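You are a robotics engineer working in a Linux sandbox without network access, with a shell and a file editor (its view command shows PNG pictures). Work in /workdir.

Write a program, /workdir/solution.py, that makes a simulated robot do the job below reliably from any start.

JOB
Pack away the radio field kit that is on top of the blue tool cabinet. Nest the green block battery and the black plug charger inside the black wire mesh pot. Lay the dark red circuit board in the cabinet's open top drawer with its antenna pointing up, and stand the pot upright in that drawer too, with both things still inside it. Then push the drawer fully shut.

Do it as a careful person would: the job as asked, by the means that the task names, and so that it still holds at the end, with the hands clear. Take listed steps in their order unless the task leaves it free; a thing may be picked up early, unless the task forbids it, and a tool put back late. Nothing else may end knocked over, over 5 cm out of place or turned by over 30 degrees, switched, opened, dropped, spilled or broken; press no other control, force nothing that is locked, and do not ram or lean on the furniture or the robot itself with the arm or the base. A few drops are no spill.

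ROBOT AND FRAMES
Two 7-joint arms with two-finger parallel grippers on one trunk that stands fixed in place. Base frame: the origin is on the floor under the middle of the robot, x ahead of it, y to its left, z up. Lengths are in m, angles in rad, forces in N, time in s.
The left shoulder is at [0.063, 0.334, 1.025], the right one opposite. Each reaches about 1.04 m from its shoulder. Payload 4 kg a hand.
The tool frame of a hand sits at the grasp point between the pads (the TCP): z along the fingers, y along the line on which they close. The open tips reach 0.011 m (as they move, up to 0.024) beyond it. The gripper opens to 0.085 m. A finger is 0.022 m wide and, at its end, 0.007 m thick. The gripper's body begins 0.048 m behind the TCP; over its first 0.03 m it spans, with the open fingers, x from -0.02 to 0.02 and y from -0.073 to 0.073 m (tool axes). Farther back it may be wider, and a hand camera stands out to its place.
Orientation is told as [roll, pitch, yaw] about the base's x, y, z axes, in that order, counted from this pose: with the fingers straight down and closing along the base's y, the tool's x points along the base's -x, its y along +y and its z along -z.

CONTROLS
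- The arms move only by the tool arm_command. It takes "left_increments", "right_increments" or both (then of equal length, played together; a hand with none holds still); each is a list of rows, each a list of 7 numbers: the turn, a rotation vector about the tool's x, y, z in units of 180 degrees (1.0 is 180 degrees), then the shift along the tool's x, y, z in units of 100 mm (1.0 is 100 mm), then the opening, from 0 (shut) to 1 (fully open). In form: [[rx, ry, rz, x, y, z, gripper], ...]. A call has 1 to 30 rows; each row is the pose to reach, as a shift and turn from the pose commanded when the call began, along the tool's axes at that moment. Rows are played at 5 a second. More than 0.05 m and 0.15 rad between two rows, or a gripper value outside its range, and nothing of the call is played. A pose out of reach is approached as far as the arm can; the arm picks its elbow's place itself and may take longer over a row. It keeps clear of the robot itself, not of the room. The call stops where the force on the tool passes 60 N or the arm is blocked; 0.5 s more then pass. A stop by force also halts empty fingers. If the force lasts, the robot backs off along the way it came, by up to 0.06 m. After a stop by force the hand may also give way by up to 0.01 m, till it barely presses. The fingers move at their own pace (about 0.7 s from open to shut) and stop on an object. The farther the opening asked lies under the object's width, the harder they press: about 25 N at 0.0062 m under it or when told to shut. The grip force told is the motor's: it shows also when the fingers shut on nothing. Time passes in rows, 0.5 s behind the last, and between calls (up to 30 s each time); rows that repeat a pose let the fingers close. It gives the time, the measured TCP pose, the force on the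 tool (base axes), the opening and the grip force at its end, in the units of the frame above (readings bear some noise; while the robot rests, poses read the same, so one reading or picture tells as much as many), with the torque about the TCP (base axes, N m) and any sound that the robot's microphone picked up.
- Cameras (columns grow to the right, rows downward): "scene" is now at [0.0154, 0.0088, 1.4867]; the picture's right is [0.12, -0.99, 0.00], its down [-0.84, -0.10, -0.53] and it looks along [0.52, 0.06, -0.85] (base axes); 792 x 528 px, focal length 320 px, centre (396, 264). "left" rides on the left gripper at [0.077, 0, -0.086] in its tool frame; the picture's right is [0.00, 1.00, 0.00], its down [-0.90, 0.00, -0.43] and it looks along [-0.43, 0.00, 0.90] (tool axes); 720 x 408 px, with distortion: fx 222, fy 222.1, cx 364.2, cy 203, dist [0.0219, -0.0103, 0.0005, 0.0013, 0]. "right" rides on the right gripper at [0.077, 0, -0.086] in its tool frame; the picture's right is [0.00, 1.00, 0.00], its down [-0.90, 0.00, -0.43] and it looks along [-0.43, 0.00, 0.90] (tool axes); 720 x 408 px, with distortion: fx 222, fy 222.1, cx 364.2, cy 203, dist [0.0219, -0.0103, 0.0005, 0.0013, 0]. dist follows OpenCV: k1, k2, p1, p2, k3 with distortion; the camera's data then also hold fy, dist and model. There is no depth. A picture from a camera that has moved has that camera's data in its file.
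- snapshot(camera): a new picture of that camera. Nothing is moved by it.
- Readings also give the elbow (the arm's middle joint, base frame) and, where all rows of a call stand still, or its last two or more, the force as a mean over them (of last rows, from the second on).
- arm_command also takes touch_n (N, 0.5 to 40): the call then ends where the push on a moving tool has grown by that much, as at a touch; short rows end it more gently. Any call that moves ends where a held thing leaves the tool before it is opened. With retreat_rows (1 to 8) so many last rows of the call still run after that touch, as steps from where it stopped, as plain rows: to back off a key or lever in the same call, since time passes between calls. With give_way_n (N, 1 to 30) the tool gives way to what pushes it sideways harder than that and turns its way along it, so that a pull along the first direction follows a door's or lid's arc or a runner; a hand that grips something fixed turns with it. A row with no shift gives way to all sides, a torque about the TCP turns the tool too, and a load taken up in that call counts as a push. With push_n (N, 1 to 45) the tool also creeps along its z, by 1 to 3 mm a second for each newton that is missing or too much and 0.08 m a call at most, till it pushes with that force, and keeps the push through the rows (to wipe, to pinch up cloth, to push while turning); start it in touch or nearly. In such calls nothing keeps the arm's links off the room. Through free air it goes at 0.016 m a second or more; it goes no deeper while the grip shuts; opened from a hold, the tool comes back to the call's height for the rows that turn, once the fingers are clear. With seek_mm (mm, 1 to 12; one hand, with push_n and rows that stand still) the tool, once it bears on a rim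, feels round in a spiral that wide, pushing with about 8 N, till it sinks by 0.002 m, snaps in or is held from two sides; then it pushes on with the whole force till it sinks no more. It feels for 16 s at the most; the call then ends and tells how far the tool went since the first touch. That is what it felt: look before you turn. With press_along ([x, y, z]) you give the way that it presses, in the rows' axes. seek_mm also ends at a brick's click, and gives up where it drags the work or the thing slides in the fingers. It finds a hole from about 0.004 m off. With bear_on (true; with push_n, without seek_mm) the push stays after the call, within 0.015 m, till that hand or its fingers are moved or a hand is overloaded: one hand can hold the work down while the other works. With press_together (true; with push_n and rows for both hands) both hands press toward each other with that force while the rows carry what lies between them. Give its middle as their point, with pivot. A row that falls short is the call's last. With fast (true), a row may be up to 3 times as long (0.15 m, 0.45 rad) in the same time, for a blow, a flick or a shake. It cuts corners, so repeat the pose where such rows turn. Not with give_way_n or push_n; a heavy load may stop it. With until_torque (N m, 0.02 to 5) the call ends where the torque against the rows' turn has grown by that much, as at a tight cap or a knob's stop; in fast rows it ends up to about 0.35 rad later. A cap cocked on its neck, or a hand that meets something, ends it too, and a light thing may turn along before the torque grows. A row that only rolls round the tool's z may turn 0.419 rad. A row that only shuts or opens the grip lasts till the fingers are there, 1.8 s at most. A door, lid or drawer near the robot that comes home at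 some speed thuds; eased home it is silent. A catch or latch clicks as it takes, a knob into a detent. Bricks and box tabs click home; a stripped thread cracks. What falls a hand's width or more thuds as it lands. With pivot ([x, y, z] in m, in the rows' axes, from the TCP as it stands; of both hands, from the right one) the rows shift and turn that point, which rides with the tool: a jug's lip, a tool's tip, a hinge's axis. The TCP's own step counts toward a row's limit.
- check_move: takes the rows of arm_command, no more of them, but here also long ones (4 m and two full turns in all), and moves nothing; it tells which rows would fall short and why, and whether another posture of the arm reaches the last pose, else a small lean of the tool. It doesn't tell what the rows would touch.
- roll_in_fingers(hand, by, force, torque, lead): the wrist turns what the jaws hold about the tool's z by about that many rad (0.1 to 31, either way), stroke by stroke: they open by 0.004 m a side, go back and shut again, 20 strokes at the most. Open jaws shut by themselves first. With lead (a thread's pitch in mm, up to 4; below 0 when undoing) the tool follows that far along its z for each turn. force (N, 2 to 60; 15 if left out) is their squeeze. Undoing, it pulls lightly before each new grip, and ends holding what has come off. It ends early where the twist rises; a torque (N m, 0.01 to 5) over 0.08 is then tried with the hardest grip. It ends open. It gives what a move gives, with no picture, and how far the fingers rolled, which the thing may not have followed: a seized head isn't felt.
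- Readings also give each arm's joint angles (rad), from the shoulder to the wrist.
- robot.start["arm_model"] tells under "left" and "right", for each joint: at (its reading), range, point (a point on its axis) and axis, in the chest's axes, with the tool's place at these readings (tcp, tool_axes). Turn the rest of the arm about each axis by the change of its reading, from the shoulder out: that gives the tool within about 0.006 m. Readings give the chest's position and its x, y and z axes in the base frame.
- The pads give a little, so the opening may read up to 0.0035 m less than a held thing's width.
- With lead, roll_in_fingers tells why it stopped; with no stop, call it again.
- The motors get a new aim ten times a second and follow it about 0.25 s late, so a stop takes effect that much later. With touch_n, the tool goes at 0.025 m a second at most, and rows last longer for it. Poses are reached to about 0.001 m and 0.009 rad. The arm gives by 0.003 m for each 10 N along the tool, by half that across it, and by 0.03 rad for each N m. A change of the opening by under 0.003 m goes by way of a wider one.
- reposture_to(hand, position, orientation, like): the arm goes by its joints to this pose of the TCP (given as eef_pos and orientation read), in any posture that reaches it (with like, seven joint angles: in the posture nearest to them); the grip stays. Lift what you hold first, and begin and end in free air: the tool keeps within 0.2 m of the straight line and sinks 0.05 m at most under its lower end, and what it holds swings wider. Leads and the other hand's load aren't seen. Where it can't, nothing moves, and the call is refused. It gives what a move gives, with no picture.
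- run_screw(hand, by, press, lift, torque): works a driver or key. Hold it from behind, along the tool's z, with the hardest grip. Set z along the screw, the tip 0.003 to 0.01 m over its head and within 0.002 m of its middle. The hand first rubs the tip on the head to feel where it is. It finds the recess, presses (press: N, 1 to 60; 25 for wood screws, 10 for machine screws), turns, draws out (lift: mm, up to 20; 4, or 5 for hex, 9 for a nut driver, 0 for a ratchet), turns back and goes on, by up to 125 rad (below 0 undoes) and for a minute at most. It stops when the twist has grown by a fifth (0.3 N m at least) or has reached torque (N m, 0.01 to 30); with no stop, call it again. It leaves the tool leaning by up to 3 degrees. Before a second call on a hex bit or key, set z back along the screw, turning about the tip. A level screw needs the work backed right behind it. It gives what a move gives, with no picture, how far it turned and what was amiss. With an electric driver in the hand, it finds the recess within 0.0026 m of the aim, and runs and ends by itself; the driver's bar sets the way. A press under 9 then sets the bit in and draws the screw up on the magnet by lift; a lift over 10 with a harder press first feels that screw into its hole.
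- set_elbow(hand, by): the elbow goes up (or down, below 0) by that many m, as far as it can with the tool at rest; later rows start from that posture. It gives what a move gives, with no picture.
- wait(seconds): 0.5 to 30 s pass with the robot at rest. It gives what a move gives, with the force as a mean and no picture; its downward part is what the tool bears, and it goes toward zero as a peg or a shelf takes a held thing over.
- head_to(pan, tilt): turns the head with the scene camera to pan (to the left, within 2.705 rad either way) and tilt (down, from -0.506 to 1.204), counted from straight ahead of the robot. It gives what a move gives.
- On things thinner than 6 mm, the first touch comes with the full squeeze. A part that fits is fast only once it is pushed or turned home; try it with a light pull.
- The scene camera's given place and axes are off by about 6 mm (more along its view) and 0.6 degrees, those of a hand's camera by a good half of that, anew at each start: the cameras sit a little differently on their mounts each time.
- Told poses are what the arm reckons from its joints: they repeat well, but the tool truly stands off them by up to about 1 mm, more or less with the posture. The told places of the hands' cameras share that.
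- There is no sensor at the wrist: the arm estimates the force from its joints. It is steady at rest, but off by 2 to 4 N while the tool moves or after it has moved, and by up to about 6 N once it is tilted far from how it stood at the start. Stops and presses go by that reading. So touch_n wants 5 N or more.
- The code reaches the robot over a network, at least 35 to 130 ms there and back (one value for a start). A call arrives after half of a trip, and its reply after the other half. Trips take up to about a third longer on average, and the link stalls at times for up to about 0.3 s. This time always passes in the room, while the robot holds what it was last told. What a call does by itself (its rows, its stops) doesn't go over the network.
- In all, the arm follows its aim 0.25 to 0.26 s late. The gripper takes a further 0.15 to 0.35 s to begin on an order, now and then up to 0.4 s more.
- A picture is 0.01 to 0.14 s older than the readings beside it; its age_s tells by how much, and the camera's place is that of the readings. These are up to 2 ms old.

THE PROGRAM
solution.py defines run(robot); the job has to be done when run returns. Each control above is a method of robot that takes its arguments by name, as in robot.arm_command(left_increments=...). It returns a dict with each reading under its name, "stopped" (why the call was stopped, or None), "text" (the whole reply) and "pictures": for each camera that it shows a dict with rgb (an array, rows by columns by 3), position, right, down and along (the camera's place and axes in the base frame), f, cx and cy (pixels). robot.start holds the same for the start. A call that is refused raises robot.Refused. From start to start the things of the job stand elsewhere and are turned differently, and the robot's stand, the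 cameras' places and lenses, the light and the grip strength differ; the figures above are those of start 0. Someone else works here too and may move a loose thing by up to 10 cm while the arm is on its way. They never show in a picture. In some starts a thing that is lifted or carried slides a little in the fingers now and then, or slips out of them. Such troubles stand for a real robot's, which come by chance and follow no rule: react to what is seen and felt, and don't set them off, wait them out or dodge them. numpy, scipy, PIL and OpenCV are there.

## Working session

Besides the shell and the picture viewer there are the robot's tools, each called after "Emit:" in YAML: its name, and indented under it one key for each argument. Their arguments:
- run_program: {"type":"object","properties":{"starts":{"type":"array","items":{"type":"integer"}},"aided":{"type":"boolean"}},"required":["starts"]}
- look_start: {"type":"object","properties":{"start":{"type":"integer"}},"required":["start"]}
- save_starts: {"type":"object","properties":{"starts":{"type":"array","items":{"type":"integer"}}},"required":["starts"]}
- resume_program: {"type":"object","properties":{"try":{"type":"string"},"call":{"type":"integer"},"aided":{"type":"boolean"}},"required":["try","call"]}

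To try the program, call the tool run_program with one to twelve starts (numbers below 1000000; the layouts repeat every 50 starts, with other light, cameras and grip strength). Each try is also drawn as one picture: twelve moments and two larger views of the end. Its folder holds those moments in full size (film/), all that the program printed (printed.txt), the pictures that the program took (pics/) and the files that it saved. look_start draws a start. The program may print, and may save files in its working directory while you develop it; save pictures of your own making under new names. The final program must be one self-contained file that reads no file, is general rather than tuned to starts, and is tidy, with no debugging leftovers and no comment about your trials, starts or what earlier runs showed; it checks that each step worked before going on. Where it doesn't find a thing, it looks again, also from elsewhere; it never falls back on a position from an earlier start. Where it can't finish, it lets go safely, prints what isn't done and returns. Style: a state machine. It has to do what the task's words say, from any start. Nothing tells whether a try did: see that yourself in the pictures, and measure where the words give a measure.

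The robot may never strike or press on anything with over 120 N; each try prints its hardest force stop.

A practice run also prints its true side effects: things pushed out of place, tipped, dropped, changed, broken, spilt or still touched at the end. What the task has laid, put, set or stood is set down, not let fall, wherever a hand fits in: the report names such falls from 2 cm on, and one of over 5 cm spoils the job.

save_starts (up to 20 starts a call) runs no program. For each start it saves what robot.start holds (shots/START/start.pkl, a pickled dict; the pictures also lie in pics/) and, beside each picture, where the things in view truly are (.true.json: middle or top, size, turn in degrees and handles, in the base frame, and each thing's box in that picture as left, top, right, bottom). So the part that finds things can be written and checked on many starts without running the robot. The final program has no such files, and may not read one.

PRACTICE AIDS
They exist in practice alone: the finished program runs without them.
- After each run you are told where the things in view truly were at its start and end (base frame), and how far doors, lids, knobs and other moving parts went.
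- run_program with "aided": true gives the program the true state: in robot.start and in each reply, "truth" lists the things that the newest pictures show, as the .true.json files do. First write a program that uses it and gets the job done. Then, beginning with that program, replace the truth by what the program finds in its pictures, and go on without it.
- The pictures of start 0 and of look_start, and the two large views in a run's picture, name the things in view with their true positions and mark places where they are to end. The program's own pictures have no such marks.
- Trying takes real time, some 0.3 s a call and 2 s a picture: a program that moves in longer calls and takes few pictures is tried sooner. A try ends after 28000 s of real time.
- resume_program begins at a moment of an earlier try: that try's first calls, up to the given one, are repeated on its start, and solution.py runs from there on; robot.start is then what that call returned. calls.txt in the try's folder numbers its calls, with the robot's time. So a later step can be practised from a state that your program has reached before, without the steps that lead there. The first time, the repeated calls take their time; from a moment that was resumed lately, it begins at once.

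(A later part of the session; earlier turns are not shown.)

```bash
cd /workdir && cat src/30_vision.py
```

```text
# ---------------------------------------------------------------------------- pictures

GREEN, LIME, RED, TINT, LIGHT, GLINT, BLUE, EDGE, EDGE_ACROSS = range(9)  # the maps made of each picture
FINGER_BALLS = 31  # so many of the hand's balls, the first ones, can show in its camera
CUBE = Box((-1, -1, -1), (1, 1, 1)).points()


def blurred(image, sigma):
    return cv2.GaussianBlur(image, (0, 0), sigma)


def feature_maps(rgb):
    """Colours, lightness, small glints and the edges' directions (as doubled angles), each up to about 1."""
    image = rgb.astype(np.float32)
    greyish = np.ptp(image, axis=-1) < 0.3 * image.max(-1)
    image *= 100 / np.maximum(np.median(image[greyish], axis=0), 20) if greyish.any() else 1
    red, green, blue = np.moveaxis(blurred(image, 0.7), -1, 0)
    scale = np.maximum(np.maximum(red, green), blue) + 20
    colours = [(green - np.maximum(red, blue) - np.maximum(red - blue, 0)) / 0.25, np.minimum(green - red, red - blue) / 0.2,
               (red - green) / 0.25, (np.ptp([red, green, blue], axis=0) - 0.12 * scale) / 0.2] / scale
    light = np.log(image.mean(-1) + 15)
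    smooth = blurred(light, 0.7)
    glint = cv2.morphologyEx(smooth, cv2.MORPH_TOPHAT, cv2.getStructuringElement(cv2.MORPH_ELLIPSE, (11, 11)))
    down, right = np.gradient(smooth)
    edge = blurred(np.dstack([right ** 2 - down ** 2, 2 * right * down]), 0.8)
    edge /= (length(edge)[..., None] + 0.03 ** 2) ** 0.75 * 0.15 ** 0.5
    maps = np.tanh(np.maximum([*colours, (smooth - blurred(light, 15)) / 0.7, glint / 0.7], 0))
    return np.concatenate([maps, [(blue - red) / 200], np.moveaxis(edge, -1, 0)]).astype(np.float32)


class View:
    """A picture without its lens's distortion, and where it was taken from."""

    def __init__(self, camera, picture, mounts, zoom=1.0):
        """mounts holds how each camera truly sits, against its told pose; a zoom below 1 suits near things."""
        self.camera, self.mounts = camera, mounts
        self.told = shift(picture["position"])
        self.told[:3, :3] = np.transpose([picture["right"], picture["down"], picture["along"]])
        focal, centre = np.float32([picture["f"], picture.get("fy", picture["f"])]), np.float32([picture["cx"], picture["cy"]])
        lens = np.vstack([np.c_[np.diag(focal), centre], Z])
        rgb = cv2.undistort(picture["rgb"], lens, np.array(picture.get("dist", np.zeros(5))))
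        self.focal, self.centre = focal * zoom, (centre + 0.5) * zoom - 0.5
        self.maps = feature_maps(cv2.resize(rgb, None, fx=zoom, fy=zoom, interpolation=cv2.INTER_AREA))
        self.free = np.zeros(self.maps.shape[1:], np.float32)  # how far one can see at each pixel
        self.free[8:-8, 8:-8] = 10

    @property
    def pose(self):
        return self.told @ self.mounts[self.camera]

    def cover(self, pose, balls):
        """Notes that these balls, riding on the pose, hide what is behind them."""
        pixels, depths = self.project(balls[:, None, :3] + CUBE * np.minimum(balls[:, None, 3:], 0.016), pose)
        for corners, depth in zip(pixels, depths.mean(-1)):
            behind = np.full_like(self.free, 10)
            cv2.fillConvexPoly(behind, cv2.convexHull(corners.round().astype(np.int32)), float(depth))
            self.free = np.minimum(self.free, cv2.erode(behind, np.ones((7, 7))))

    def project(self, points, poses=np.eye(4)):
        """The pixels and depths of points that ride on the pose(s)."""
        seen = carry(inverse(self.pose) @ poses, points)
        depth = np.maximum(seen[..., 2], 1e-3)
        return seen[..., :2] / depth[..., None] * self.focal + self.centre, depth

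    def on_level(self, pixels, height):
        """Where the pixels' rays meet that height."""
        rays = np.c_[(pixels - self.centre) / self.focal, np.ones(len(pixels))] @ self.pose[:3, :3].T
        return place(self.pose) + rays * ((height - place(self.pose)[2]) / np.minimum(rays[:, 2], -1e-3))[:, None]

    def shows(self, columns, rows, depth):
        return depth < cv2.remap(self.free, np.float32(columns), np.float32(rows), cv2.INTER_NEAREST)

    def sample(self, index, columns, rows):
        """The values of the map(s) at the pixels, which are given in two tables."""
        _, height, width = self.maps.shape
        rows = np.clip(rows, 0, height - 1) + np.float32(index * height)
        return cv2.remap(self.maps.reshape(-1, width), np.float32(columns), np.float32(rows), cv2.INTER_LINEAR)


# ---------------------------------------------------------------------------- patterns
# A pattern tells how a thing looks, as probes: points on it where a map should be high or low.

PROBE = np.dtype([("point", "f4", 3), ("map", "i4"), ("weight", "f4"), ("along", "f4", 3), ("facing", "f4", (2, 3)),
                  ("slack", "f4")])


def probes(points, index, weight, along=0, facing=0, slack=0):
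    """Probes that share the weight; along is the direction of an edge.

    A probe counts where both its facings point to the camera's side, or away by a cosine of slack at most.
    """
    found = np.zeros(len(points), PROBE)
    found["point"], found["map"], found["weight"] = points, index, weight / len(points)
    found["along"], found["facing"], found["slack"] = along, facing, slack
    return found


def dots(xs, ys, height, index, weight, facing=0):
    return probes(np.stack(grid(xs, ys, [height]), -1), index, weight, 0, facing)


def borders(box, only=None):
    """Yields, for each border of the box's faces, points on it, its direction, length and the two faces' normals."""
    directions = np.vstack([np.eye(3), -np.eye(3)])
    for face, side in product(directions if only is None else [only], directions):
        along = np.cross(face, side)
        if along.any():
            size = 2 * np.abs(along) @ box.half
            steps = np.linspace(-0.4, 0.4, int(size / 0.012) + 2)[:, None] * size
            yield box.middle + (face + side) * box.half + steps * along, along, size, face, side


def edges(box, weight, only=None):
    """The box's visible edges, with that weight for each m."""
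    return np.concatenate([probes(points, EDGE, weight * size, along, face)
                           for points, along, size, face, _ in borders(box, only)])


def contour(box, index, weight):
    """The map is high just within the box's outline, and low just outside it."""
    return np.concatenate([probes(points + sign * 0.0015 * (face + side), index, -sign * weight * size, 0, [face, -side])
                           for points, _, size, face, side in borders(box) for sign in (-1, 1)])


def mark(low, high, height, index, weight):
    """The map is high just within a level rectangle, and low just outside it."""
    return np.concatenate([probes(points + sign * 0.002 * side, index, -sign * weight * size, 0, Z)
                           for points, _, size, _, side in borders(Box((*low, height), (*high, height)), Z)
                           for sign in (-1, 1)])


def circle(radius, height, weight, index=EDGE):
    return probes(ring(radius, height, 32), index, weight, np.cross(ring(1, 0, 32), Z))


def flanks(radius, low, high, weight):
    """The two upright lines of a cylinder's outline."""
    ends = ring(1, 0, 24)
    return np.concatenate([probes(np.linspace(low, high, 4)[:, None] * Z + radius * unit(first + second), EDGE, weight / 2, Z, facing)
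                           for first, second in zip(ends, np.roll(ends, 1, 0)) for facing in ([first, -second], [-first, second])])


def prongs(across, index, weight):
    """Lines beside or on the charger's prongs, which its casing hides from behind."""
    out, y = grid(np.linspace(0.003, 0.017, 4), across)
    return probes(np.c_[0.012 + out, y, 0 * y], index, weight, X, X, out / np.hypot(out, 0.014))


CASING = Box((-0.0303, -0.0173, -0.0113), (0.0113, 0.0173, 0.0113))  # within its rounded edges
CELLS = Box((-0.013, -0.009, -0.024), (0.013, 0.009, 0.0215))
PRONGS = (-0.0095, 0.0095)
PATTERNS = {name: np.concatenate(parts) for name, parts in {
    BATTERY: [contour(CELLS, GREEN, 8), edges(CELLS, 1.5),
              dots((-0.0065, 0.0065), [0], 0.0235, GLINT, 0.15, Z), dots((-0.0065, 0.0065), [0], 0.0235, GREEN, -0.15, Z)],
    CHARGER: [edges(CASING, 5), prongs(PRONGS, GLINT, 1.0), prongs(PRONGS, EDGE, 0.3), prongs(PRONGS, TINT, -0.5),
              prongs((-0.016, 0, 0.016), GLINT, -0.6), dots([0.036], PRONGS, 0, GLINT, -0.2, Z),
              dots((-0.024, -0.017, 0.004), (-0.011, 0.011), 0.012, GLINT, -1.0, Z),
              dots((-0.024, -0.01, 0.004), (-0.011, 0, 0.011), 0, TINT, -1.5)],
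    BOARD: [mark((0.044, -0.039), (0.057, -0.016), 0.013, LIME, 6), mark((-0.005, -0.006), (0.020, 0.019), 0.003, LIGHT, 6),
            mark((-0.002, -0.034), (0.011, -0.023), 0.013, LIGHT, 4), mark((-0.030, 0.039), (-0.006, 0.060), 0.004, LIGHT, 3),
            contour(SHAPES[BOARD][1], LIGHT, 4), contour(SHAPES[BOARD][0], RED, 1.5),
            dots(np.linspace(-0.02, 0.02, 5), (-0.011, 0.024, 0.031), 0, RED, 0.5, Z),
            edges(SHAPES[BOARD][0], 1.0, Z), edges(SHAPES[BOARD][1], 1.5), edges(SHAPES[BOARD][3], 1.5, Z)],
    POT: [circle(0.039, 0.0475, 1.2), circle(0.0395, -0.042, 0.8), circle(0.0395, 0.049, 1.0, GLINT),
          circle(0.035, 0.049, -0.5, GLINT), circle(0.044, 0.049, -0.5, GLINT)],
    BEAKER: [circle(0.035, BEAKER_HEIGHT / 2, 1.0), circle(0.031, 0.003 - BEAKER_HEIGHT / 2, 1.0), flanks(0.034, -0.035, 0.035, 0.5)],
}.items()}


def match(view, pattern, poses):
    """For each pose, how well the pattern fits the picture, and how well it could at best."""
    if len(poses) > 600:
        return np.hstack([match(view, pattern, part) for part in np.array_split(poses, len(poses) // 300)])
    seen = (inverse(view.pose) @ poses).astype(np.float32)
    x, y, depth = (seen[:, row, :3] @ pattern["point"].T + seen[:, row, 3:] for row in range(3))
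    depth = np.maximum(depth, 1e-3)
    x, y = x / depth, y / depth
    columns, rows = x * view.focal[0] + view.centre[0], y * view.focal[1] + view.centre[1]
    weight = pattern["weight"] * view.shows(columns, rows, depth)
    eye = -np.einsum("nij,ni->nj", seen[:, :3, :3], place(seen))
    for facing in np.moveaxis(pattern["facing"], 1, 0):
        weight *= eye @ facing.T + length(eye)[:, None] * pattern["slack"] >= (pattern["point"] * facing).sum(-1)
    value = view.sample(pattern["map"], columns, rows)
    right, down, away = (seen[:, row, :3] @ pattern["along"].T for row in range(3))
    right, down = right - x * away, down - y * away
    size = right ** 2 + down ** 2 + 1e-9
    along = ((down ** 2 - right ** 2) * value - 2 * right * down * view.sample(EDGE_ACROSS, columns, rows)) / size
    edge = pattern["map"] == EDGE
    weight *= np.where(edge, np.sqrt(np.minimum(size, 1)), 1)
    return np.array([(weight * np.where(edge, along, value)).sum(-1), np.maximum(weight, 0).sum(-1)])


def scorer(views, pattern):
    return lambda poses: sum(match(view, pattern, poses)[0] for view in views)


def slid(poses, steps):
    """The poses, moved along x and y and turned about their own upright."""
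    return shift(place(poses) + steps * (1, 1, 0)) @ turn(Z, steps[..., 2]) @ axes_of(poses)


def climb(score, poses, reach, moved=slid):
    """The poses, each moved by about reach at most to where the score peaks, and their scores; best first."""
    steps = np.stack(grid(*[(0, -1, 1)] * 3), -1) * reach / 4
    for size in 0.75 ** np.arange(11):
        trials = moved(poses[:, None], steps * size)
        scores = score(trials.reshape(-1, 4, 4)).reshape(len(poses), -1)
        poses, scores = trials[np.arange(len(poses)), scores.argmax(1)], scores.max(1)
    return poses[np.argsort(-scores)], -np.sort(-scores)


def peaks(score, poses, count, apart=0.006):
    """The best of the poses, leaving out those that hardly differ from a better one."""
    poses, found = poses[np.argsort(-score(poses))[:3000]], []
    while len(poses) and len(found) < count:
        found.append(poses[0])
        poses = poses[(length(place(poses) - place(poses[0])) > apart) | (length(poses[:, :3, 0] - poses[0, :3, 0]) > 0.4)]
    return np.array(found)


# ---------------------------------------------------------------------------- the cabinet in the pictures

LIP = Box((*-TOP_HALF, TOP), (*TOP_HALF, LIP_TOP))
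LIP_PATTERN = np.concatenate([probes(points[::3] - inward * side, BLUE, weight * size)
                              for points, _, size, _, side in borders(LIP, Z)
                              for inward, weight in ((0.004, 1), (0.035, -0.7))])
ALONG_HANDLE = np.linspace(-0.27, 0.27, 15)
HANDLE_PATTERN = np.concatenate([dots(np.array(xs) - TOP_HALF[0], ALONG_HANDLE, 0.817, index, weight) for xs, index, weight in (
    ((-0.030, -0.017, -0.004), LIGHT, 1.5), ((-0.030, -0.017, -0.004), TINT, -1.5), ((-0.036, -0.040), LIGHT, -1.0),
    ((0.003, 0.010), TINT, 0.5))])


def lip_edges(view, cabinet):
    """The edges of the lip's top behind which this view sees no more blue; they face into the lip."""
    eye, found = place(inverse(cabinet) @ view.pose), []
    for points, along, _, _, side in borders(LIP, Z):
        beyond = (eye - points[0]) @ side
        if beyond > 0:
            found.append(probes(points - (TOP_HALF[0] - MAT_HALF[0]) * side, BLUE, 1, along, side))
        else:
            found.append(probes(points, BLUE, 1, along, -side))
    return np.concatenate(found)


def seen_edges(view, cabinet, reach):
    """The lip's edge points that the view shows, the pixels at which it does and their directions across the edge."""
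    lip = lip_edges(view, cabinet)
    pixels, depth = view.project(lip["point"], cabinet)
    across = unit((view.project(lip["point"] + 0.001 * lip["along"], cabinet)[0] - pixels)[:, ::-1] * (1, -1))
    inward = view.project(lip["point"] + 0.001 * lip["facing"][:, 0], cabinet)[0] - pixels
    across *= np.sign((across * inward).sum(-1, keepdims=True))
    steps = np.arange(-reach - 1, reach + 1.1, 0.2)
    profile = view.sample(BLUE, *(pixels.T[..., None] + steps * across.T[..., None]))
    rise = profile[:, 10:] - profile[:, :-10]
    best = rise.argmax(1)
    good = view.shows(*pixels.T[:, None], depth + 0.02)[0] & (rise.max(1) > 0.05) & (best > 0) & (best < rise.shape[1] - 1)
    return lip["point"][good], (pixels + steps[best + 5, None] * across)[good], across[good]


def calibrate(views, cabinet):
    """Fits the cabinet's pose and the cameras' mounts to the lip's edges; returns the pose and the misfit in pixels."""
    mounts = views[0].mounts
    usual = np.array([0.003] * 3 + [0.35 * DEG] * 3)  # by how much a camera is off its told pose

    def apply(values):
        for camera, error in zip(mounts, values[3:].reshape(-1, 6) * usual):
            mounts[camera] = shift(error[:3]) @ turn(error[3:])
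        return slid(cabinet, 0.01 * values[:3])

    def misfit(values, sightings):
        pose = apply(values)
        return np.concatenate([((view.project(points, pose)[0] - pixels) * across).sum(-1)
                               for view, (points, pixels, across) in zip(views, sightings)] + [0.7 * values[3:]])

    values = np.zeros(3 + 6 * len(mounts))
    for reach in (7, 4, 3):
        sightings = [seen_edges(view, apply(values), reach) for view in views]
        fit = least_squares(misfit, values, args=[sightings], loss="soft_l1", f_scale=0.5)
        values = fit.x
    return apply(values), np.median(np.abs(fit.fun))


def find_cabinet(views, near, reach, step):
    """The cabinet's pose, sought that far around a place, or None."""
    x, y = grid(*[np.arange(-reach, reach, step)] * 2)
    score = scorer(views, LIP_PATTERN)
    poses, scores = climb(score, peaks(score, shift(np.c_[x, y, 0 * x]) @ near, 8, 0.02), np.array([2 * step, 2 * step, 0.05]))
    return poses[0] if scores[0] > 0.1 * len(views) else None


def find_drawer(views, cabinet):
    """How far the top drawer is out, or None."""
    outs = np.arange(-0.01, 0.38, 0.0005)
    score, best = sum(match(view, HANDLE_PATTERN, cabinet @ shift(-outs[:, None] * X)) for view in views)
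    return outs[score.argmax()] if score.max() > 0.15 * max(best[score.argmax()], 1) else None


def find_cloth(views, cabinet):
    """The patch of the mat that the blue cloth covers, or None."""
    x, y = np.meshgrid(*[np.arange(-half + 0.02, half - 0.02, 0.003) for half in MAT_HALF])
    votes = 0
    for view in views:
        pixels, depth = view.project(np.stack([x, y, 0 * x + TOP + CLOTH_THICKNESS], -1), cabinet)
        pixels = np.moveaxis(pixels, -1, 0)
        votes += view.shows(*pixels, depth) * np.where(view.sample(BLUE, *pixels) > 0.2, 1, -1)
    count, labels, stats, _ = cv2.connectedComponentsWithStats(np.uint8(votes > 0))
    if count == 1 or stats[1:, cv2.CC_STAT_AREA].max() < 500:
        return None
    covered = labels == 1 + stats[1:, cv2.CC_STAT_AREA].argmax()
    middle, (long, wide), angle = cv2.minAreaRect(np.float32(np.c_[x[covered], y[covered]]))
    patch = Box((-long / 2, -wide / 2, 0), (long / 2, wide / 2, TOP + CLOTH_THICKNESS - 0.0015 - GAP))
    return Body([patch], cabinet @ shift([*middle, 0]) @ turn(Z, angle * DEG))


# ---------------------------------------------------------------------------- the things in the pictures

# The map in which a thing stands out, and its points that do.
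ANCHORS = {BATTERY: (GREEN, [(0, 0, -0.012), (0, 0, 0), (0, 0, 0.012)]),
           CHARGER: (GLINT, [(0.022, y, 0) for y in PRONGS]), BOARD: (LIME, [(0.0505, -0.0275, 0.013)])}
# The ways it can lie.
RESTS = {BATTERY: [np.eye(4), turn(X, 90 * DEG), turn(Y, 90 * DEG)],
         CHARGER: [np.eye(4), turn(X, 90 * DEG), turn(Y, -90 * DEG)], BOARD: [np.eye(4)]}
# The share of a perfect fit that something else may reach by chance.
CHANCE = {BATTERY: 0.28, CHARGER: 0.27, BOARD: 0.25, POT: 0.38, BEAKER: 0.35}
SURE = 0.5  # evidence beyond doubt


def spots(view, index):
    """The pixels at which the map has a peak, the highest first."""
    smooth = blurred(view.maps[index], 1.0 if index == GLINT else 3.0)
    rows, columns = np.nonzero((smooth == cv2.dilate(smooth, np.ones((7, 7)))) & (smooth > 0.12) & (view.free > 1))
    return np.c_[columns, rows][np.argsort(-smooth[rows, columns])]


def guesses(views, name, level, possible):
    """Poses on that level at which the thing may be; possible is a test for its place."""
    if name in (POT, BEAKER):
        x, y = grid(np.arange(0.2, 1.4, 0.005), np.arange(-0.6, 0.6, 0.005))
        places = np.c_[x, y, 0 * x + level + (POT_HEIGHT if name == POT else BEAKER_HEIGHT) / 2]
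        return shift(places[possible(places)])
    index, anchors = ANCHORS[name]
    found = []
    for view in views:
        pixels = spots(view, index)
        for rest, anchor in product(RESTS[name], np.array(anchors, float)):
            turned = resting(name, turn(Z, np.arange(0, 360, 10) * DEG) @ rest, level)
            offsets = carry(turned, anchor[None])[:, 0]
            poses = shift(view.on_level(pixels, offsets[0, 2])[:, None] - offsets) @ turned
            within = possible(place(poses))
            found.append(poses[within & (np.cumsum(within.any(1)) <= 70)[:, None]])
    return np.concatenate(found)


def evidence(views, name):
    """A score for poses of the thing: above 0 where the pictures speak for it, below where against."""
    return lambda poses: sum((1, -CHANCE[name]) @ match(view, PATTERNS[name], poses) for view in views)


def refine(views, name, poses, reach):
    return climb(evidence(views, name), poses, np.array([reach, reach, 0 if name in (POT, BEAKER) else 40 * reach]))


def locate(room, views, name, near=None):
    """The thing's pose on the mat or in the drawer, and the evidence for it; near narrows the search."""
    others = [Body(SOLIDS[other], pose) for other, pose in room.things.items() if other != name]
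    others += [Body(SOLIDS[BEAKER], pose) for pose in room.beakers]
    found = [(None, 0.0)]
    for level in (TOP, DRAWER_FLOOR):
        def possible(places):
            feet = places * (1, 1, 0) + (level + 0.008) * Z
            good = room.level_under(places) == level
            if near is not None:
                good &= length((places - near)[..., :2]) < 0.14
            return np.all([good] + [body.distance(feet) > 0.008 for body in others], axis=0)

        poses = guesses(views, name, level, possible)
        if len(poses):
            poses, scores = refine(views, name, peaks(evidence(views, name), poses, 30), 0.01)
            found += [(poses[i], scores[i]) for i in np.flatnonzero(possible(place(poses)))]
    pose, score = max(found, key=lambda entry: entry[1])
    if pose is not None and room.on_cloth(place(pose)):
        pose = refine(views, name, shift([CLOTH_THICKNESS * Z]) @ pose, 0.004)[0][0]
    return pose, score


def fit_at(view, name, pose):
    """How well the thing fits the picture within a few mm of the pose, or None if too little of it could show."""
    score, best = match(view, PATTERNS[name], refine([view], name, pose[None], 0.004)[0])[:, 0]
    return score / best if best > 0.3 else None


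def pot_contents(view, pot):
    """What a look into the pot shows: the battery by its green, the charger by edges across the rest of the floor."""
    floor = view.free > 1
    for radius, height in ((POT_INNER - 0.006, POT_FLOOR - POT_HEIGHT / 2), (POT_INNER - 0.003, POT_HEIGHT / 2)):
        corners = view.project(ring(radius, height, 24), pot)[0].round().astype(np.int32)
        floor &= cv2.fillConvexPoly(np.zeros(floor.shape, np.uint8), corners, 1) > 0
    green = view.maps[GREEN] > 0.35
    rest = floor & (cv2.distanceTransform(np.uint8(~green), cv2.DIST_L2, 3) > 9)
    crossed = rest & (np.hypot(*view.maps[EDGE:]) > 0.45)
    shown = {BATTERY: (green & floor).sum() > 0.04 * floor.sum(), CHARGER: crossed.sum() > 0.15 * rest.sum()}
    return {name for name in shown if shown[name]}
```

```bash
cd /workdir && cat src/40_arm.py src/50_job.py
```

```text
# ---------------------------------------------------------------------------- moving

FREE, LOADED, SLOW = (0.030, 0.11), (0.018, 0.07), (0.006, 0.03)  # m and rad for each row
TOUCH = 7.0  # N


class Trouble(Exception):
    """A step has not worked out; the state machine takes stock and goes on from there."""


def paced(poses, pace):
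    """The path after its first pose, cut into rows of at most that length and turn."""
    steps = np.maximum(length(np.diff(place(poses), axis=0)) / pace[0],
                       length(rotation_vector(inverse(poses[:-1]) @ poses[1:])) / pace[1])
    passed = np.r_[0, np.cumsum(steps + 1e-6)]
    marks = np.linspace(0, passed[-1], int(passed[-1]) + 2)[1:]
    index = np.clip(np.searchsorted(passed, marks) - 1, 0, len(steps) - 1)
    share = (marks - passed[index]) / (steps[index] + 1e-6)
    first, last = poses[index], poses[index + 1]
    return (shift(share[:, None] * (place(last) - place(first))) @ first
            @ turn(rotation_vector(inverse(first) @ last), share))


class Link:
    """The robot and its latest readings."""

    def __init__(self, robot):
        self.robot, self.readings = robot, robot.start

    def call(self, control, **arguments):
        try:
            reply = getattr(self.robot, control)(**arguments)
        except self.robot.Refused as refusal:
            raise Trouble(f"{control} was refused: {refusal}") from refusal
        self.readings = {**self.readings, **reply}
        return reply


class Arm:
    def __init__(self, link, side):
        self.link, self.side, self.opening = link, side, FULL_OPENING
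        self.aim = self.pose  # the pose last commanded, from which the next rows count

    def reading(self, name):
        return np.array(self.link.readings[f"{self.side}_{name}"])

    @property
    def pose(self):
        roll, pitch, yaw = self.reading("orientation")
        return shift(self.reading("eef_pos")) @ turn(Z, yaw) @ turn(Y, pitch) @ turn(X, roll) @ FINGERS_DOWN

    @property
    def width(self):
        return float(self.reading("grip_width"))

    def play(self, poses, **options):
        """One call through these poses; returns why it stopped, if it did."""
        steps = inverse(self.aim) @ poses
        rows = np.c_[rotation_vector(steps) / np.pi, place(steps) * 10, np.full(len(steps), self.opening / FULL_OPENING)]
        stopped = self.link.call("arm_command", **{f"{self.side}_increments": rows.tolist()}, **options)["stopped"]
        in_touch = abs(self.reading("ft_force")).max() > TOUCH
        self.aim = poses[-1] if in_touch and not stopped else self.pose
        return stopped

    def grip(self, opening):
        self.opening = float(np.clip(opening, 0, FULL_OPENING))
        for _ in range(2):
            self.play(np.array([self.aim] * 3))

    def move(self, poses, pace):
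        """Goes on from here through the poses, keeping the elbow up and off the walls."""
        rows = paced(np.concatenate([[self.aim], poses]), pace)
        turned = np.cumsum(np.r_[0, difference(rows[:-1], rows[1:])[1]])
        count = max(len(rows) // 28, int(turned[-1] / 1.0)) + 1
        for part in np.array_split(rows, min(count, len(rows))):
            stopped = self.play(part)
            if stopped or difference(self.pose, part[-1])[0] > 0.012:
                raise Trouble(f"the {self.side} arm did not get through: {stopped or 'it fell short'}")
            if length(self.reading("elbow") - elbow_place(self.side, self.pose)) > 0.055:
                self.link.call("set_elbow", hand=self.side, by=0.3)
                self.aim = self.pose

    def feel(self, pose, force=TOUCH):
        """Goes slowly straight to the pose, or until something is touched; returns the distance left."""
        rows = paced(np.array([self.aim, pose]), SLOW)
        for part in np.array_split(rows, len(rows) // 28 + 1):
            if self.play(part, touch_n=force):
                break
        return difference(self.pose, pose)[0]

    def reposture(self, pose):
        """Goes to the pose by the joints, and there holds the elbow up."""
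        angles = Rotation.from_matrix((pose @ FINGERS_DOWN)[:3, :3]).as_euler("xyz")
        stopped = self.link.call("reposture_to", hand=self.side, position=place(pose).tolist(),
                                 orientation=angles.tolist(), like=posture(self.side, pose)[0].tolist())["stopped"]
        self.aim = self.pose
        if stopped:
            raise Trouble(f"the {self.side} arm was stopped: {stopped}")


# ---------------------------------------------------------------------------- the job

PARKED = {"left": shift([0.32, 0.40, 1.15]) @ turn(Z, np.pi) @ FINGERS_DOWN,
          "right": shift([0.32, -0.32, 1.15]) @ turn(Z, np.pi) @ FINGERS_DOWN}
ORDER = (BATTERY, CHARGER, BOARD, POT)
MOST_TROUBLES = 14


class State(Enum):
    BEGIN = auto()
    SURVEY = auto()
    CHOOSE = auto()
    REACH = auto()
    GRASP = auto()
    CARRY = auto()
    NEST = auto()
    SET_DOWN = auto()
    SHUT = auto()
    RECOVER = auto()
    GIVE_UP = auto()
    DONE = auto()


class Job:
    """The state machine: the method of each state does one step, checks it and names the next state."""

    def __init__(self, robot):
        self.link = Link(robot)
        self.arms = {side: Arm(self.link, side) for side in SIDES}
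        self.eyes = Eyes(self.link)
        self.room = Room(hands={side: arm.pose for side, arm in self.arms.items()})
        self.plan = None
        self.holding = False
        self.drawer_shut = False
        self.moves = Counter()  # how often each thing was moved aside
        self.troubles = 0

    def run(self):
        state = State.BEGIN
        while state is not State.DONE:
            try:
                state = getattr(self, state.name.lower())()
            except Trouble as trouble:
                print(f"{state.name}: {trouble}")
                self.troubles += 1
                state = State.RECOVER if self.troubles < MOST_TROUBLES else State.GIVE_UP

    # ------------------------------------------------------------------------ helpers

    @property
    def arm(self):
        return self.arms[self.plan.grasp.side]

    def left_to_do(self):
        return [name for name in ORDER if name not in self.room.nested
                and not (name in (BOARD, POT) and self.room.in_drawer(name))]

    def travel(self, side, pose, opening=None):
        """Brings an empty hand to the pose, with the other one out of its way."""
        arm = self.arms[side]
        for other in SIDES:
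            if other != side and pose is not PARKED[side]:
                self.park(other)
        opening = arm.opening if opening is None else opening
        balls = np.vstack([hand_balls(arm.opening), hand_balls(opening)])
        legs = route(side, arm.pose, pose, balls, self.room.obstacles(side))
        if not legs:
            raise Trouble(f"there is no clear way for the {side} hand")
        arm.move(legs[0], LOADED)
        arm.opening = opening
        arm.move(np.concatenate(legs[1:]), FREE)
        self.room.hands[side] = arm.pose

    def park(self, side):
        if max(difference(self.arms[side].pose, PARKED[side])) > 0.05:
            self.travel(side, PARKED[side])

    def look(self, side, target, distance, roll=None):
        """Takes a picture of the target with a hand's camera, and tells whether it could."""
        roll = posture(side, self.arms[side].pose)[0][6] if roll is None else roll
        for pose in viewpoints(self.room, side, target, distance, roll)[:1]:
            self.travel(side, pose, FULL_OPENING)
            return self.eyes.take(side)
        return None

    def let_go(self, opening, pose):
        """Opens the fingers and draws the hand back to the pose."""
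        self.arm.grip(opening)
        self.holding = False
        self.arm.move([pose], SLOW)

    def check_hold(self):
        """Looks at the thing in the hand, since it may have slid, and notes how it sits there."""
        grasp, arm = self.plan.grasp, self.arm
        hold = self.eyes.held(self.eyes.take(arm.side), grasp, arm.pose) if arm.width > 0.5 * grasp.width else None
        if hold is None:
            raise Trouble(f"the {grasp.name} is not in the hand")
        return replace(grasp, pose=arm.pose, hold=hold, width=arm.width)

    def replan(self, goal, like=None):
        """Plans the rest of the way anew, from how the thing is held now."""
        grasp = self.check_hold()
        plan = delivery(self.room, grasp, goal, like)
        if not plan and goal is not top_places:
            plan = delivery(self.room, grasp, top_places)
        if not plan:
            raise Trouble(f"there is no way to put the {grasp.name} down")
        self.plan = plan

    # ------------------------------------------------------------------------ states

    def begin(self):
        for side, arm in self.arms.items():
            arm.reposture(PARKED[side])
            self.room.hands[side] = arm.pose
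        self.eyes.find_cabinet(self.room)
        return State.SURVEY

    def survey(self):
        """Looks over the cabinet with both hands' cameras and finds what is on it."""
        views = []
        for side, y, rolls in (("right", -0.15, (2.2, 0.0)), ("left", 0.15, (2.2, 0.0))):
            for x, roll in zip((-0.16, -0.04), rolls):
                target = carry(self.room.cabinet, np.array([[x, y, TOP]]))[0]
                views += filter(None, [self.look(side, target, 0.36, roll)])
        self.eyes.survey(self.room, views)
        missing = [name for name in ORDER if name not in self.room.things and name not in self.room.nested]
        if missing:
            raise Trouble(f"the {missing[0]} is not to be seen")
        return State.CHOOSE

    def choose(self):
        """Plans the next step of the job."""
        if not self.left_to_do():
            return State.SHUT
        name = self.left_to_do()[0]
        self.plan = next_plan(replace(self.room, hands=PARKED), name, lambda thing: self.moves[thing] < 2)
        if not self.plan:
            raise Trouble(f"the {name} cannot be reached")
        return State.REACH

    def reach(self):
        """Brings the fingers before the thing and looks whether it still is where it was."""
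        for _ in range(4):
            grasp = self.plan.grasp
            self.travel(grasp.side, grasp.ready, grasp.opening)
            expected = self.room.things[grasp.name]
            self.eyes.update(self.room, self.eyes.take(grasp.side), grasp.name)
            if difference(expected, self.room.things[grasp.name])[0] > 0.015:
                print(f"The {grasp.name} has been moved.")
                return State.CHOOSE
            choices = grasps(self.room, grasp.name, [grasp.side], like=grasp.pose)
            if not choices:
                return State.CHOOSE
            self.plan.grasp = choices[0]
            distance, angle = difference(grasp.pose, choices[0].pose)
            if distance < 0.012 and angle < 10 * DEG:
                return State.GRASP
        raise Trouble(f"the hand finds no steady place before the {self.plan.grasp.name}")

    def grasp(self):
        """Goes in, shuts the fingers on the thing and lifts it a little."""
        grasp, arm = self.plan.grasp, self.arm
        arm.opening = grasp.opening
        arm.move([grasp.ready], SLOW)
        if arm.feel(grasp.pose) > 0.004:
            arm.move([grasp.ready], SLOW)
            raise Trouble(f"the fingers met something on their way to the {grasp.name}")
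        arm.grip(0)
        if not 0.6 * grasp.width < arm.width < grasp.opening:
            self.let_go(grasp.opening, grasp.ready)
            raise Trouble(f"the fingers did not get the {grasp.name}")
        self.holding = True
        arm.move([shift(0.012 * Z) @ grasp.pose @ shift(-0.012 * Z)], SLOW)
        self.replan(self.plan.goal)
        return State.CARRY

    def carry(self):
        """Brings the held thing over its goal, and goes on only when both still are as planned."""
        for _ in range(5):
            plan = self.plan
            self.arm.move(np.concatenate(plan.legs), LOADED)
            if plan.goal is nestings:
                self.eyes.update(self.room, self.eyes.take(self.arm.side), POT)
            self.replan(plan.goal, like=plan.above)
            distance, angle = difference(plan.above, self.plan.above)
            if self.plan.goal is plan.goal and distance < 0.012 and angle < 16 * DEG:
                self.arm.move([self.plan.above], SLOW)
                return State.NEST if plan.goal is nestings else State.SET_DOWN
        raise Trouble(f"the {self.plan.grasp.name} does not come to rest over its goal")

    def nest(self):
        """Lowers the held thing into the pot as far as it goes, releases it and looks into the pot."""
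        plan, arm, name = self.plan, self.arm, self.plan.grasp.name
        arm.feel(plan.down)
        rim = place(self.room.things[POT])[2] + POT_HEIGHT / 2
        if place(arm.pose @ plan.grasp.hold)[2] > max(rim, place(plan.down @ plan.grasp.hold)[2] + 0.005):
            arm.move([plan.above], SLOW)
            raise Trouble(f"the {name} does not go into the pot")
        self.let_go(arm.width + LET_GO, plan.above)
        del self.room.things[name]
        view = self.look(arm.side, place(self.room.things[POT]), 0.22)
        self.eyes.update(self.room, view, POT)
        if not self.eyes.sees_nested(self.room, view, name):
            raise Trouble(f"the {name} is not in the pot")
        self.room.nested.add(name)
        print(f"The {name} is in the pot.")
        return State.CHOOSE

    def set_down(self):
        """Lowers the held thing until it stands, releases it and looks at it."""
        plan, arm, name = self.plan, self.arm, self.plan.grasp.name
        arm.move([shift(min(0.03, difference(plan.above, plan.down)[0]) * Z) @ plan.down], LOADED)
        arm.feel(shift(-0.012 * Z) @ plan.down)
        if place(arm.pose)[2] - place(plan.down)[2] > 0.015:
            arm.move([plan.above], SLOW)
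            raise Trouble(f"the {name} met something on its way down")
        self.room.things[name] = plan.down @ plan.grasp.hold
        self.let_go(arm.width + 2 * LET_GO, shift(APPROACH * Z) @ plan.down)
        self.eyes.update(self.room, self.eyes.take(arm.side), name)
        if plan.goal is top_places:
            self.moves[name] += 1
        elif self.room.in_drawer(name):
            print(f"The {name} is in the drawer.")
        return State.CHOOSE

    def shut(self):
        """Eases the drawer home with the fingertips and looks whether it is shut."""
        for side, before, home in pushes(replace(self.room, hands=PARKED))[:1]:
            arm, way = self.arms[side], self.room.cabinet[:3, 0]
            self.travel(side, before, 0)
            arm.move([shift(-0.012 * way) @ home], SLOW)
            arm.feel(shift(0.012 * way) @ home, force=20)
            self.room.drawer_out = max((place(home) - place(arm.pose)) @ way, 0)
            arm.move([shift(-PUSH_START * way) @ arm.aim], SLOW)
            for name in (BOARD, POT):
                self.room.things[name] = shift(((place(arm.pose) - place(before)) @ way) * way) @ self.room.things[name]
            self.park(side)
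        self.eyes.find_drawer(self.room)
        if self.room.drawer_out > 0.004:
            raise Trouble("the drawer is not shut")
        self.drawer_shut = True
        print("The drawer is shut; the job is done.")
        return State.DONE

    def recover(self):
        """Puts down what is still held, frees the hands and takes stock anew."""
        if self.room.cabinet is None:
            return State.BEGIN
        if self.holding:
            if self.arm.width > 0.5 * self.plan.grasp.width:
                self.replan(top_places)
                return State.CARRY
            self.holding = False
        return State.SURVEY

    def give_up(self):
        print("Not done:", ", ".join(self.left_to_do()))
        return State.DONE


def run(robot):
    Job(robot).run()
```

```bash
cd /workdir && cat dev/truthroom.py dev/t2.py dev/vis.py dev/aided_eyes.py dev/aided_tail.py dev/build_aided.sh dev/base.py dev/data.py; cat dev/v7.py dev/v14.py
```

```text
import json,pickle,time
NAMES={'block battery':BATTERY,'plug charger':CHARGER,'pen pot':POT,'dark red radio development board':BOARD}
def start_truth(s):
    T={}
    for c in ['scene','left','right']:
        for t in json.load(open(f'shots/{s}/pics/000_{c}.true.json'))['things']: T.setdefault(t['name'],t)
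    return T
def room_of(T):
    o=T['top tool cabinet drawer inside']['top'];C=np.array([o[0]+0.21,o[1],0])
    r=Room(cabinet=shift(C),drawer_out=0.2,beakers=[C[:2]+(-0.026,0.2),C[:2]+(0.114,0.2)],cloth=Body([Box((-0.073,-0.272,0.8),(0.155,0.032,0.851))],shift(C)))
    for k,n in NAMES.items():
        if k in T: r.things[n]=shift(T[k]['centre'])@turn(Z,T[k]['yaw']*DEG)
    r.hands={'left':shift([0.32,0.40,1.15])@turn(Z,np.pi)@FINGERS_DOWN,'right':shift([0.32,-0.32,1.15])@turn(Z,np.pi)@FINGERS_DOWN}
    return r
def tilt(p):return np.degrees(np.arccos(np.clip(-p[2,2],-1,1)))
import sys
for f in('src/10_model.py','src/20_plan.py','dev/truthroom.py'):exec(open(f).read())
for s in map(int,sys.argv[1:]):
    r=room_of(start_truth(s));out=f'{s:2d}';t0=time.time();moves=Counter()
    for n in(BATTERY,CHARGER,BOARD,POT):
      while True:
        p=next_plan(r,n,lambda k:moves[k]<2)
        if not p: out+=f' | {n[:3]} NONE';break
        g=p.grasp;H=p.down@g.hold
        out+=f' | {g.name[:3]} {g.side[0]} c{g.cost:.0f} t{tilt(g.pose):.0f} >c{p.cost:.0f} t{tilt(p.down):.0f}'
        if p.goal is top_places:
            moves[g.name]+=1;r.things[g.name]=H;out+=' MOVE'+str(np.round((place(H)-place(r.cabinet))[:2],2));continue
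        if p.goal is nestings: del r.things[n];r.nested.add(n)
        else: r.things[n]=H
        break
    P=pushes(r)
    print(out,'| push',P[0][0][0] if P else None,'%.0f'%tilt(P[0][1]) if P else '','%.0fs'%(time.time()-t0),flush=True)
import sys,pickle,time
sys.path.insert(0,'dev')
for f in ('10_model','20_plan','30_vision'): exec(compile(open(f'src/{f}.py').read(),f,'exec'))
import data
from data import runs,crop,KEY
def mk(e,mounts,zoom=1.0):
    v=View(e['cam'],e['pic'],mounts,zoom);p=e['pic']
    if e['cam']!='scene': v.cover(e['tool'],hand_balls(e['width'])[:FINGER_BALLS])
    v.rgb=cv2.resize(cv2.undistort(p['rgb'],np.array([[p['f'],0,p['cx']],[0,p.get('fy',p['f']),p['cy']],[0,0,1]]),np.array(p.get('dist',np.zeros(5)))),None,fx=zoom,fy=zoom,interpolation=cv2.INTER_AREA);return v
def fresh(): return {c:np.eye(4) for c in ('scene','left','right')}
def trueC(L):
    o=L[0]['known']['top tool cabinet drawer inside']['top'];return np.array([o[0]+0.21,o[1],0])
def true_pose(e,n):
    t=e['known'][KEY[n]]
    if t['tilt']>20 and n==BATTERY: return shift(t['centre'])@turn(Z,t['yaw']*DEG)@turn(X,np.pi/2)
    return shift(t['centre'])@turn(Z,0 if n==POT else t['yaw']*DEG)
def mm(x): return np.round(np.asarray(x)*1000,1)
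CAL=pickle.load(open('dev/cal.pkl','rb'))
def yawerr(n,P,T):
    if n==POT: return 0
    a=np.degrees(np.arctan2(*(inverse(T)@P)[1::-1,0]))
    return round((a+90)%180-90 if n==BATTERY else a)

# ---- practice only
import pickle,sys
NAMES={'block battery':BATTERY,'plug charger':CHARGER,'pen pot':POT,'dark red radio development board':BOARD}
LOG=[]
class Eyes:
    def __init__(s,link):
        s.link=link;s.T={};s.note(link.robot.start)
    def note(s,r):
        now={t['name']:t for t in r.get('truth',[])};s.T.update(now);return now
    def take(s,cam):
        r=s.link.robot.snapshot(camera=cam);now=s.note(r)
        j=JOB[0];f=sys._getframe(1);st=[]
        while f: st.append(f.f_code.co_name);f=f.f_back
        e=dict(cam=cam,pic=r['pictures'][cam],truth=now,known=dict(s.T),stack=st[:4],nested=set(j.room.nested),clock=s.link.readings['clock'])
        if cam!='scene':
            a=j.arms[cam];e.update(tool=a.pose,width=a.width,holding=j.holding)
            if j.plan: e.update(name=j.plan.grasp.name,hold=j.plan.grasp.hold)
        LOG.append(e);return e
    def pose(s,n):
        k=[k for k in NAMES if NAMES[k]==n][0];t=s.T[k]
        if t['tilt']>20 and n==BATTERY: return shift(t['centre'])@turn(Z,t['yaw']*DEG)@turn(X,np.pi/2)
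        return shift(t['centre'])@turn(Z,0 if n==POT else t['yaw']*DEG)
    def find_cabinet(s,room):
        s.link.call('head_to',pan=0.0,tilt=0.85);s.take('scene')
        o=s.T['top tool cabinet drawer inside']['top'];C=np.array([o[0]+0.21,o[1],0])
        room.cabinet=shift(C);room.drawer_out=0.2
        room.beakers=[C[:2]+(-0.026,0.2),C[:2]+(0.114,0.2)];room.cloth=Body([Box((-0.073,-0.272,0.8),(0.155,0.032,0.8485))],shift(C))
    def find_drawer(s,room):
        s.take('scene');room.drawer_out=s.T['top tool cabinet drawer']['now']
    def survey(s,room,views):
        for n in ORDER:
            if n not in room.nested: room.things[n]=s.pose(n)
    def update(s,room,view,name):
        room.things[name]=s.pose(name)
    def held(s,view,grasp,tool):
        k=[k for k in NAMES if NAMES[k]==grasp.name][0];t=s.T[k];P=tool@grasp.hold
        d=np.array(t['centre'])-place(P)
        if length(d)>0.003: print('  held off',grasp.name[:3],np.round(d@tool[:3,:3]*1000),t['tilt'])
        if grasp.name==POT: return grasp.hold
        return inverse(tool)@shift(d)@P
    def sees_nested(s,room,view,name):
        k=[k for k in NAMES if NAMES[k]==name][0];t=s.T[k];d=np.array(t['centre'])-place(room.things[POT])
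        print('  nested',np.round(d*1000+(0,0,49)),t['tilt'])
        return length(d[:2])<0.036
JOB=[]

_call=Link.call
def call(self,control,**a):
    off=lambda:round(float((JOB[0].arms[a['hand']].reading('elbow')-elbow_place(a['hand'],JOB[0].arms[a['hand']].pose))[1])*100)
    if control=='set_elbow': o=off()
    r=_call(self,control,**a)
    if control=='set_elbow': ELB.append(f"{a['hand'][0]}{o}>{off()}")
    CALLS.append((control,{k:v for k,v in a.items() if 'incr' not in k},{k:v for k,v in r.items() if k not in('pictures','truth')}))
    if r['stopped'] and 'touch_n' not in a: print('  STOP',r['clock'],r['stopped'][:90])
    return r
Link.call=call
ELB=[];CALLS=[]
def run(robot):
    j=Job(robot);JOB.append(j)
    try: j.run()
    finally:
        print('elbow',*[e for e in ELB if abs(int(e[1:].split('>')[0]))>7])
        for e in LOG: e['pic']={k:v for k,v in e['pic'].items()}
        pickle.dump(CALLS,open('calls.pkl','wb'))
        pickle.dump(LOG,open('log.pkl','wb'))
cd /workdir && cat src/10_model.py src/20_plan.py dev/aided_eyes.py src/40_arm.py src/50_job.py dev/aided_tail.py > solution.py
import numpy as np, cv2, pickle, time
from scipy.spatial.transform import Rotation as Rot
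DOWN=np.diag([-1.,1.,-1.])
def rot(roll=0,pitch=0,yaw=0): return Rot.from_euler('xyz',[roll,pitch,yaw]).as_matrix()@DOWN
def tool(yaw,tilt=0):
    return Rot.from_euler('z',yaw).as_matrix()@Rot.from_euler('y',tilt).as_matrix()@DOWN
class Arm:
    def __init__(s,robot,side,st):
        s.r=robot;s.side=side;s.st=st;s.g=1.0
    @property
    def p(s): return np.array(s.st['last'][s.side+'_eef_pos'])
    @property
    def R(s): return rot(*s.st['last'][s.side+'_orientation'])
    @property
    def q(s): return np.array(s.st['last'][s.side+'_joint angles'])
    def rows(s,p,R,g,step=0.04,turn=0.13):
        d=s.R.T@(np.asarray(p)-s.p); w=Rot.from_matrix(s.R.T@R).as_rotvec()
        n=int(max(1,np.ceil(np.linalg.norm(d)/step),np.ceil(np.linalg.norm(w)/turn)))
        return [[*(w*k/n/np.pi),*(d*k/n*10),g] for k in range(1,n+1)]
    def go(s,p,R=None,g=None,step=0.04,**kw):
        R=s.R if R is None else R
        if g is not None: s.g=g
        for _ in range(6):
            rows=s.rows(p,R,s.g,step)
            r=s.r.arm_command(**{s.side+'_increments':rows[:30]},**kw); s.st['last']=r
            if r['stopped'] or len(rows)<=30: break
        if r['stopped']: print('stopped',r['stopped'][:70])
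        return r
    def grip(s,g,n=4):
        s.g=g
        r=s.r.arm_command(**{s.side+'_increments':[[0,0,0,0,0,0,g]]*n}); s.st['last']=r
        return r
def truth(r): return {t['name']:t for t in r.get('truth',[])}
SH=np.array([0.06,0.33,1.025]); L1,L2,L3=0.4208,0.3143,0.3097
def ik(side,p,R,swivel=0.0):
    m=np.array([1,1 if side=='left' else -1,1.])
    p=np.asarray(p)*m; x=R[:,0]*m; z=R[:,2]*m
    w=p-L3*z-SH; d=np.linalg.norm(w)
    if d>L1+L2-0.003: return None
    u=w/d; a=(L1**2-L2**2+d*d)/(2*d); h=np.sqrt(L1**2-a*a)
    up=np.array([0,0,1.])-u[2]*u; up/=np.linalg.norm(up)
    e=a*u+h*(np.cos(swivel)*up+np.sin(swivel)*np.cross(u,up))
    a1=e/L1; a2=(w-e)/L2
    n4=np.cross(a1,a2); n4/=np.linalg.norm(n4)
    n2=np.cross([0,0,1.],a1); n2/=np.linalg.norm(n2)
    if n2@n4<0: n2=-n2
    n6=np.cross(a2,z); n6/=np.linalg.norm(n6)
    ang=lambda a,b,ax: np.arctan2(np.cross(a,b)@ax,a@b)
    Z=np.array([0,0,1.])
    return np.array([ang(np.array([0,1.,0]),n2,-Z),ang(Z,a1,n2),ang(n2,n4,a1),ang(a1,a2,n4),ang(n4,n6,a2),ang(a2,z,n6),ang(np.cross(z,n6),x,z)])
def rpy(R): return Rot.from_matrix(R@DOWN).as_euler('xyz')
def post(A,p,R,sw=0.0):
    q=ik(A.side,p,R,sw); t0=A.st['last']['clock']
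    r=A.r.reposture_to(hand=A.side,position=[float(v) for v in p],orientation=[float(v) for v in rpy(R)],like=[float(v) for v in q]); A.st['last']=r
    print('post',A.side,np.round(q,2),np.round(A.q,2),r['stopped'],'dt',round(r['clock']-t0,1),'err',np.round((A.p-p)*1000,1),r[A.side+'_elbow'])
    return r
import pickle,glob,numpy as np,cv2
KEY={'battery':'block battery','charger':'plug charger','pot':'pen pot','circuit board':'dark red radio development board'}
def runs(pat='runs/0*'):
    for f in sorted(glob.glob(pat+'/log.pkl')): yield f.split('/')[1],pickle.load(open(f,'rb'))
def sheet(ims,cols,path='v/a.png'):
    ims=list(ims)
    while len(ims)%cols: ims.append(0*ims[0])
    cv2.imwrite(path,np.vstack([np.hstack(ims[i:i+cols]) for i in range(0,len(ims),cols)])[...,::-1])
def crop(rgb,c,r,size=240,label='',gamma=0.7):
    M=np.array([[2*r/size,0,c[0]-r],[0,2*r/size,c[1]-r]],float)
    im=cv2.warpAffine(rgb,M,(size,size),flags=cv2.INTER_CUBIC|cv2.WARP_INVERSE_MAP);im=(255*(im/255.)**gamma).astype(np.uint8)
    cv2.putText(im,label,(2,12),0,0.42,(255,255,0));return im
exec(open('dev/vis.py').read())
name={'b':BATTERY,'c':CHARGER}[sys.argv[1]];ims=[]
for n,L in runs():
    cab,M=CAL[n];V=[mk(e,M) for e in L[1:5]];t=time.time()
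    B=[Body(SHAPES[BOARD],true_pose(L[4],BOARD)),Body([Tube(0,0.04,-0.05,0.05)],true_pose(L[4],POT))]+[Body([Tube(0,0.035,0.8,1)],shift(trueC(L)+o)) for o in ((-0.026,0.197,0),(0.114,0.197,0))]
    def region(p):
        ok=(np.abs(carry(inverse(cab),p)[...,:2])<MAT_HALF-0.008).all(-1)
        for b in B: ok&=b.distance(p*(1,1,0)+(TOP+0.008)*Z)>0.008
        return ok
    sc=scorer(V,PATTERNS[name]);G=guesses(V,name,TOP,region);t1=time.time()
    P,s=climb(sc,peaks(sc,G,40),np.array([0.010,0.010,0.4]))
    k=region(place(P));P,s=P[k],s[k]
    T=true_pose(L[4],name);s0=climb(sc,T[None],np.array([0.004,0.004,0.2]))[1][0]
    far=(length(place(P)-place(T))>0.006);i=np.argmax(far)
    print(n[9:],len(G),'true %.2f found %.2f false %.2f'%(s0,s[~far][:1].sum(),s[i]),mm(place(P[i])-place(T)).round(),np.round(P[i][2,:3]),'%.1f %.1f'%(t1-t,time.time()-t1))
    for v in V:
        c,d=v.project(place(P[i])[None]);im=v.rgb.copy()
        for p in v.project(outline(name),P[i])[0]: cv2.circle(im,p.round().astype(int).tolist(),0,(255,0,0),-1)
        ims.append(crop(im,c[0],0.05*222/d[0],130,n[9:]))
data.sheet(ims,12)
exec(open('dev/vis.py').read())
for n,L in runs():
    cab,M=CAL[n];o=[]
    for i,e in enumerate(L):
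        if not(e['stack'][1]=='nest'): continue
        v=mk(e,M);T=true_pose(e,POT);T=climb(scorer([v],PATTERNS[POT]),T[None],np.array([.008,.008,0]))[0][0]
        g,b=pot_contents(v,T);o.append('%.2f %s'%(g,np.round(b,2)))
    print(n[9:],' | '.join(o))
```

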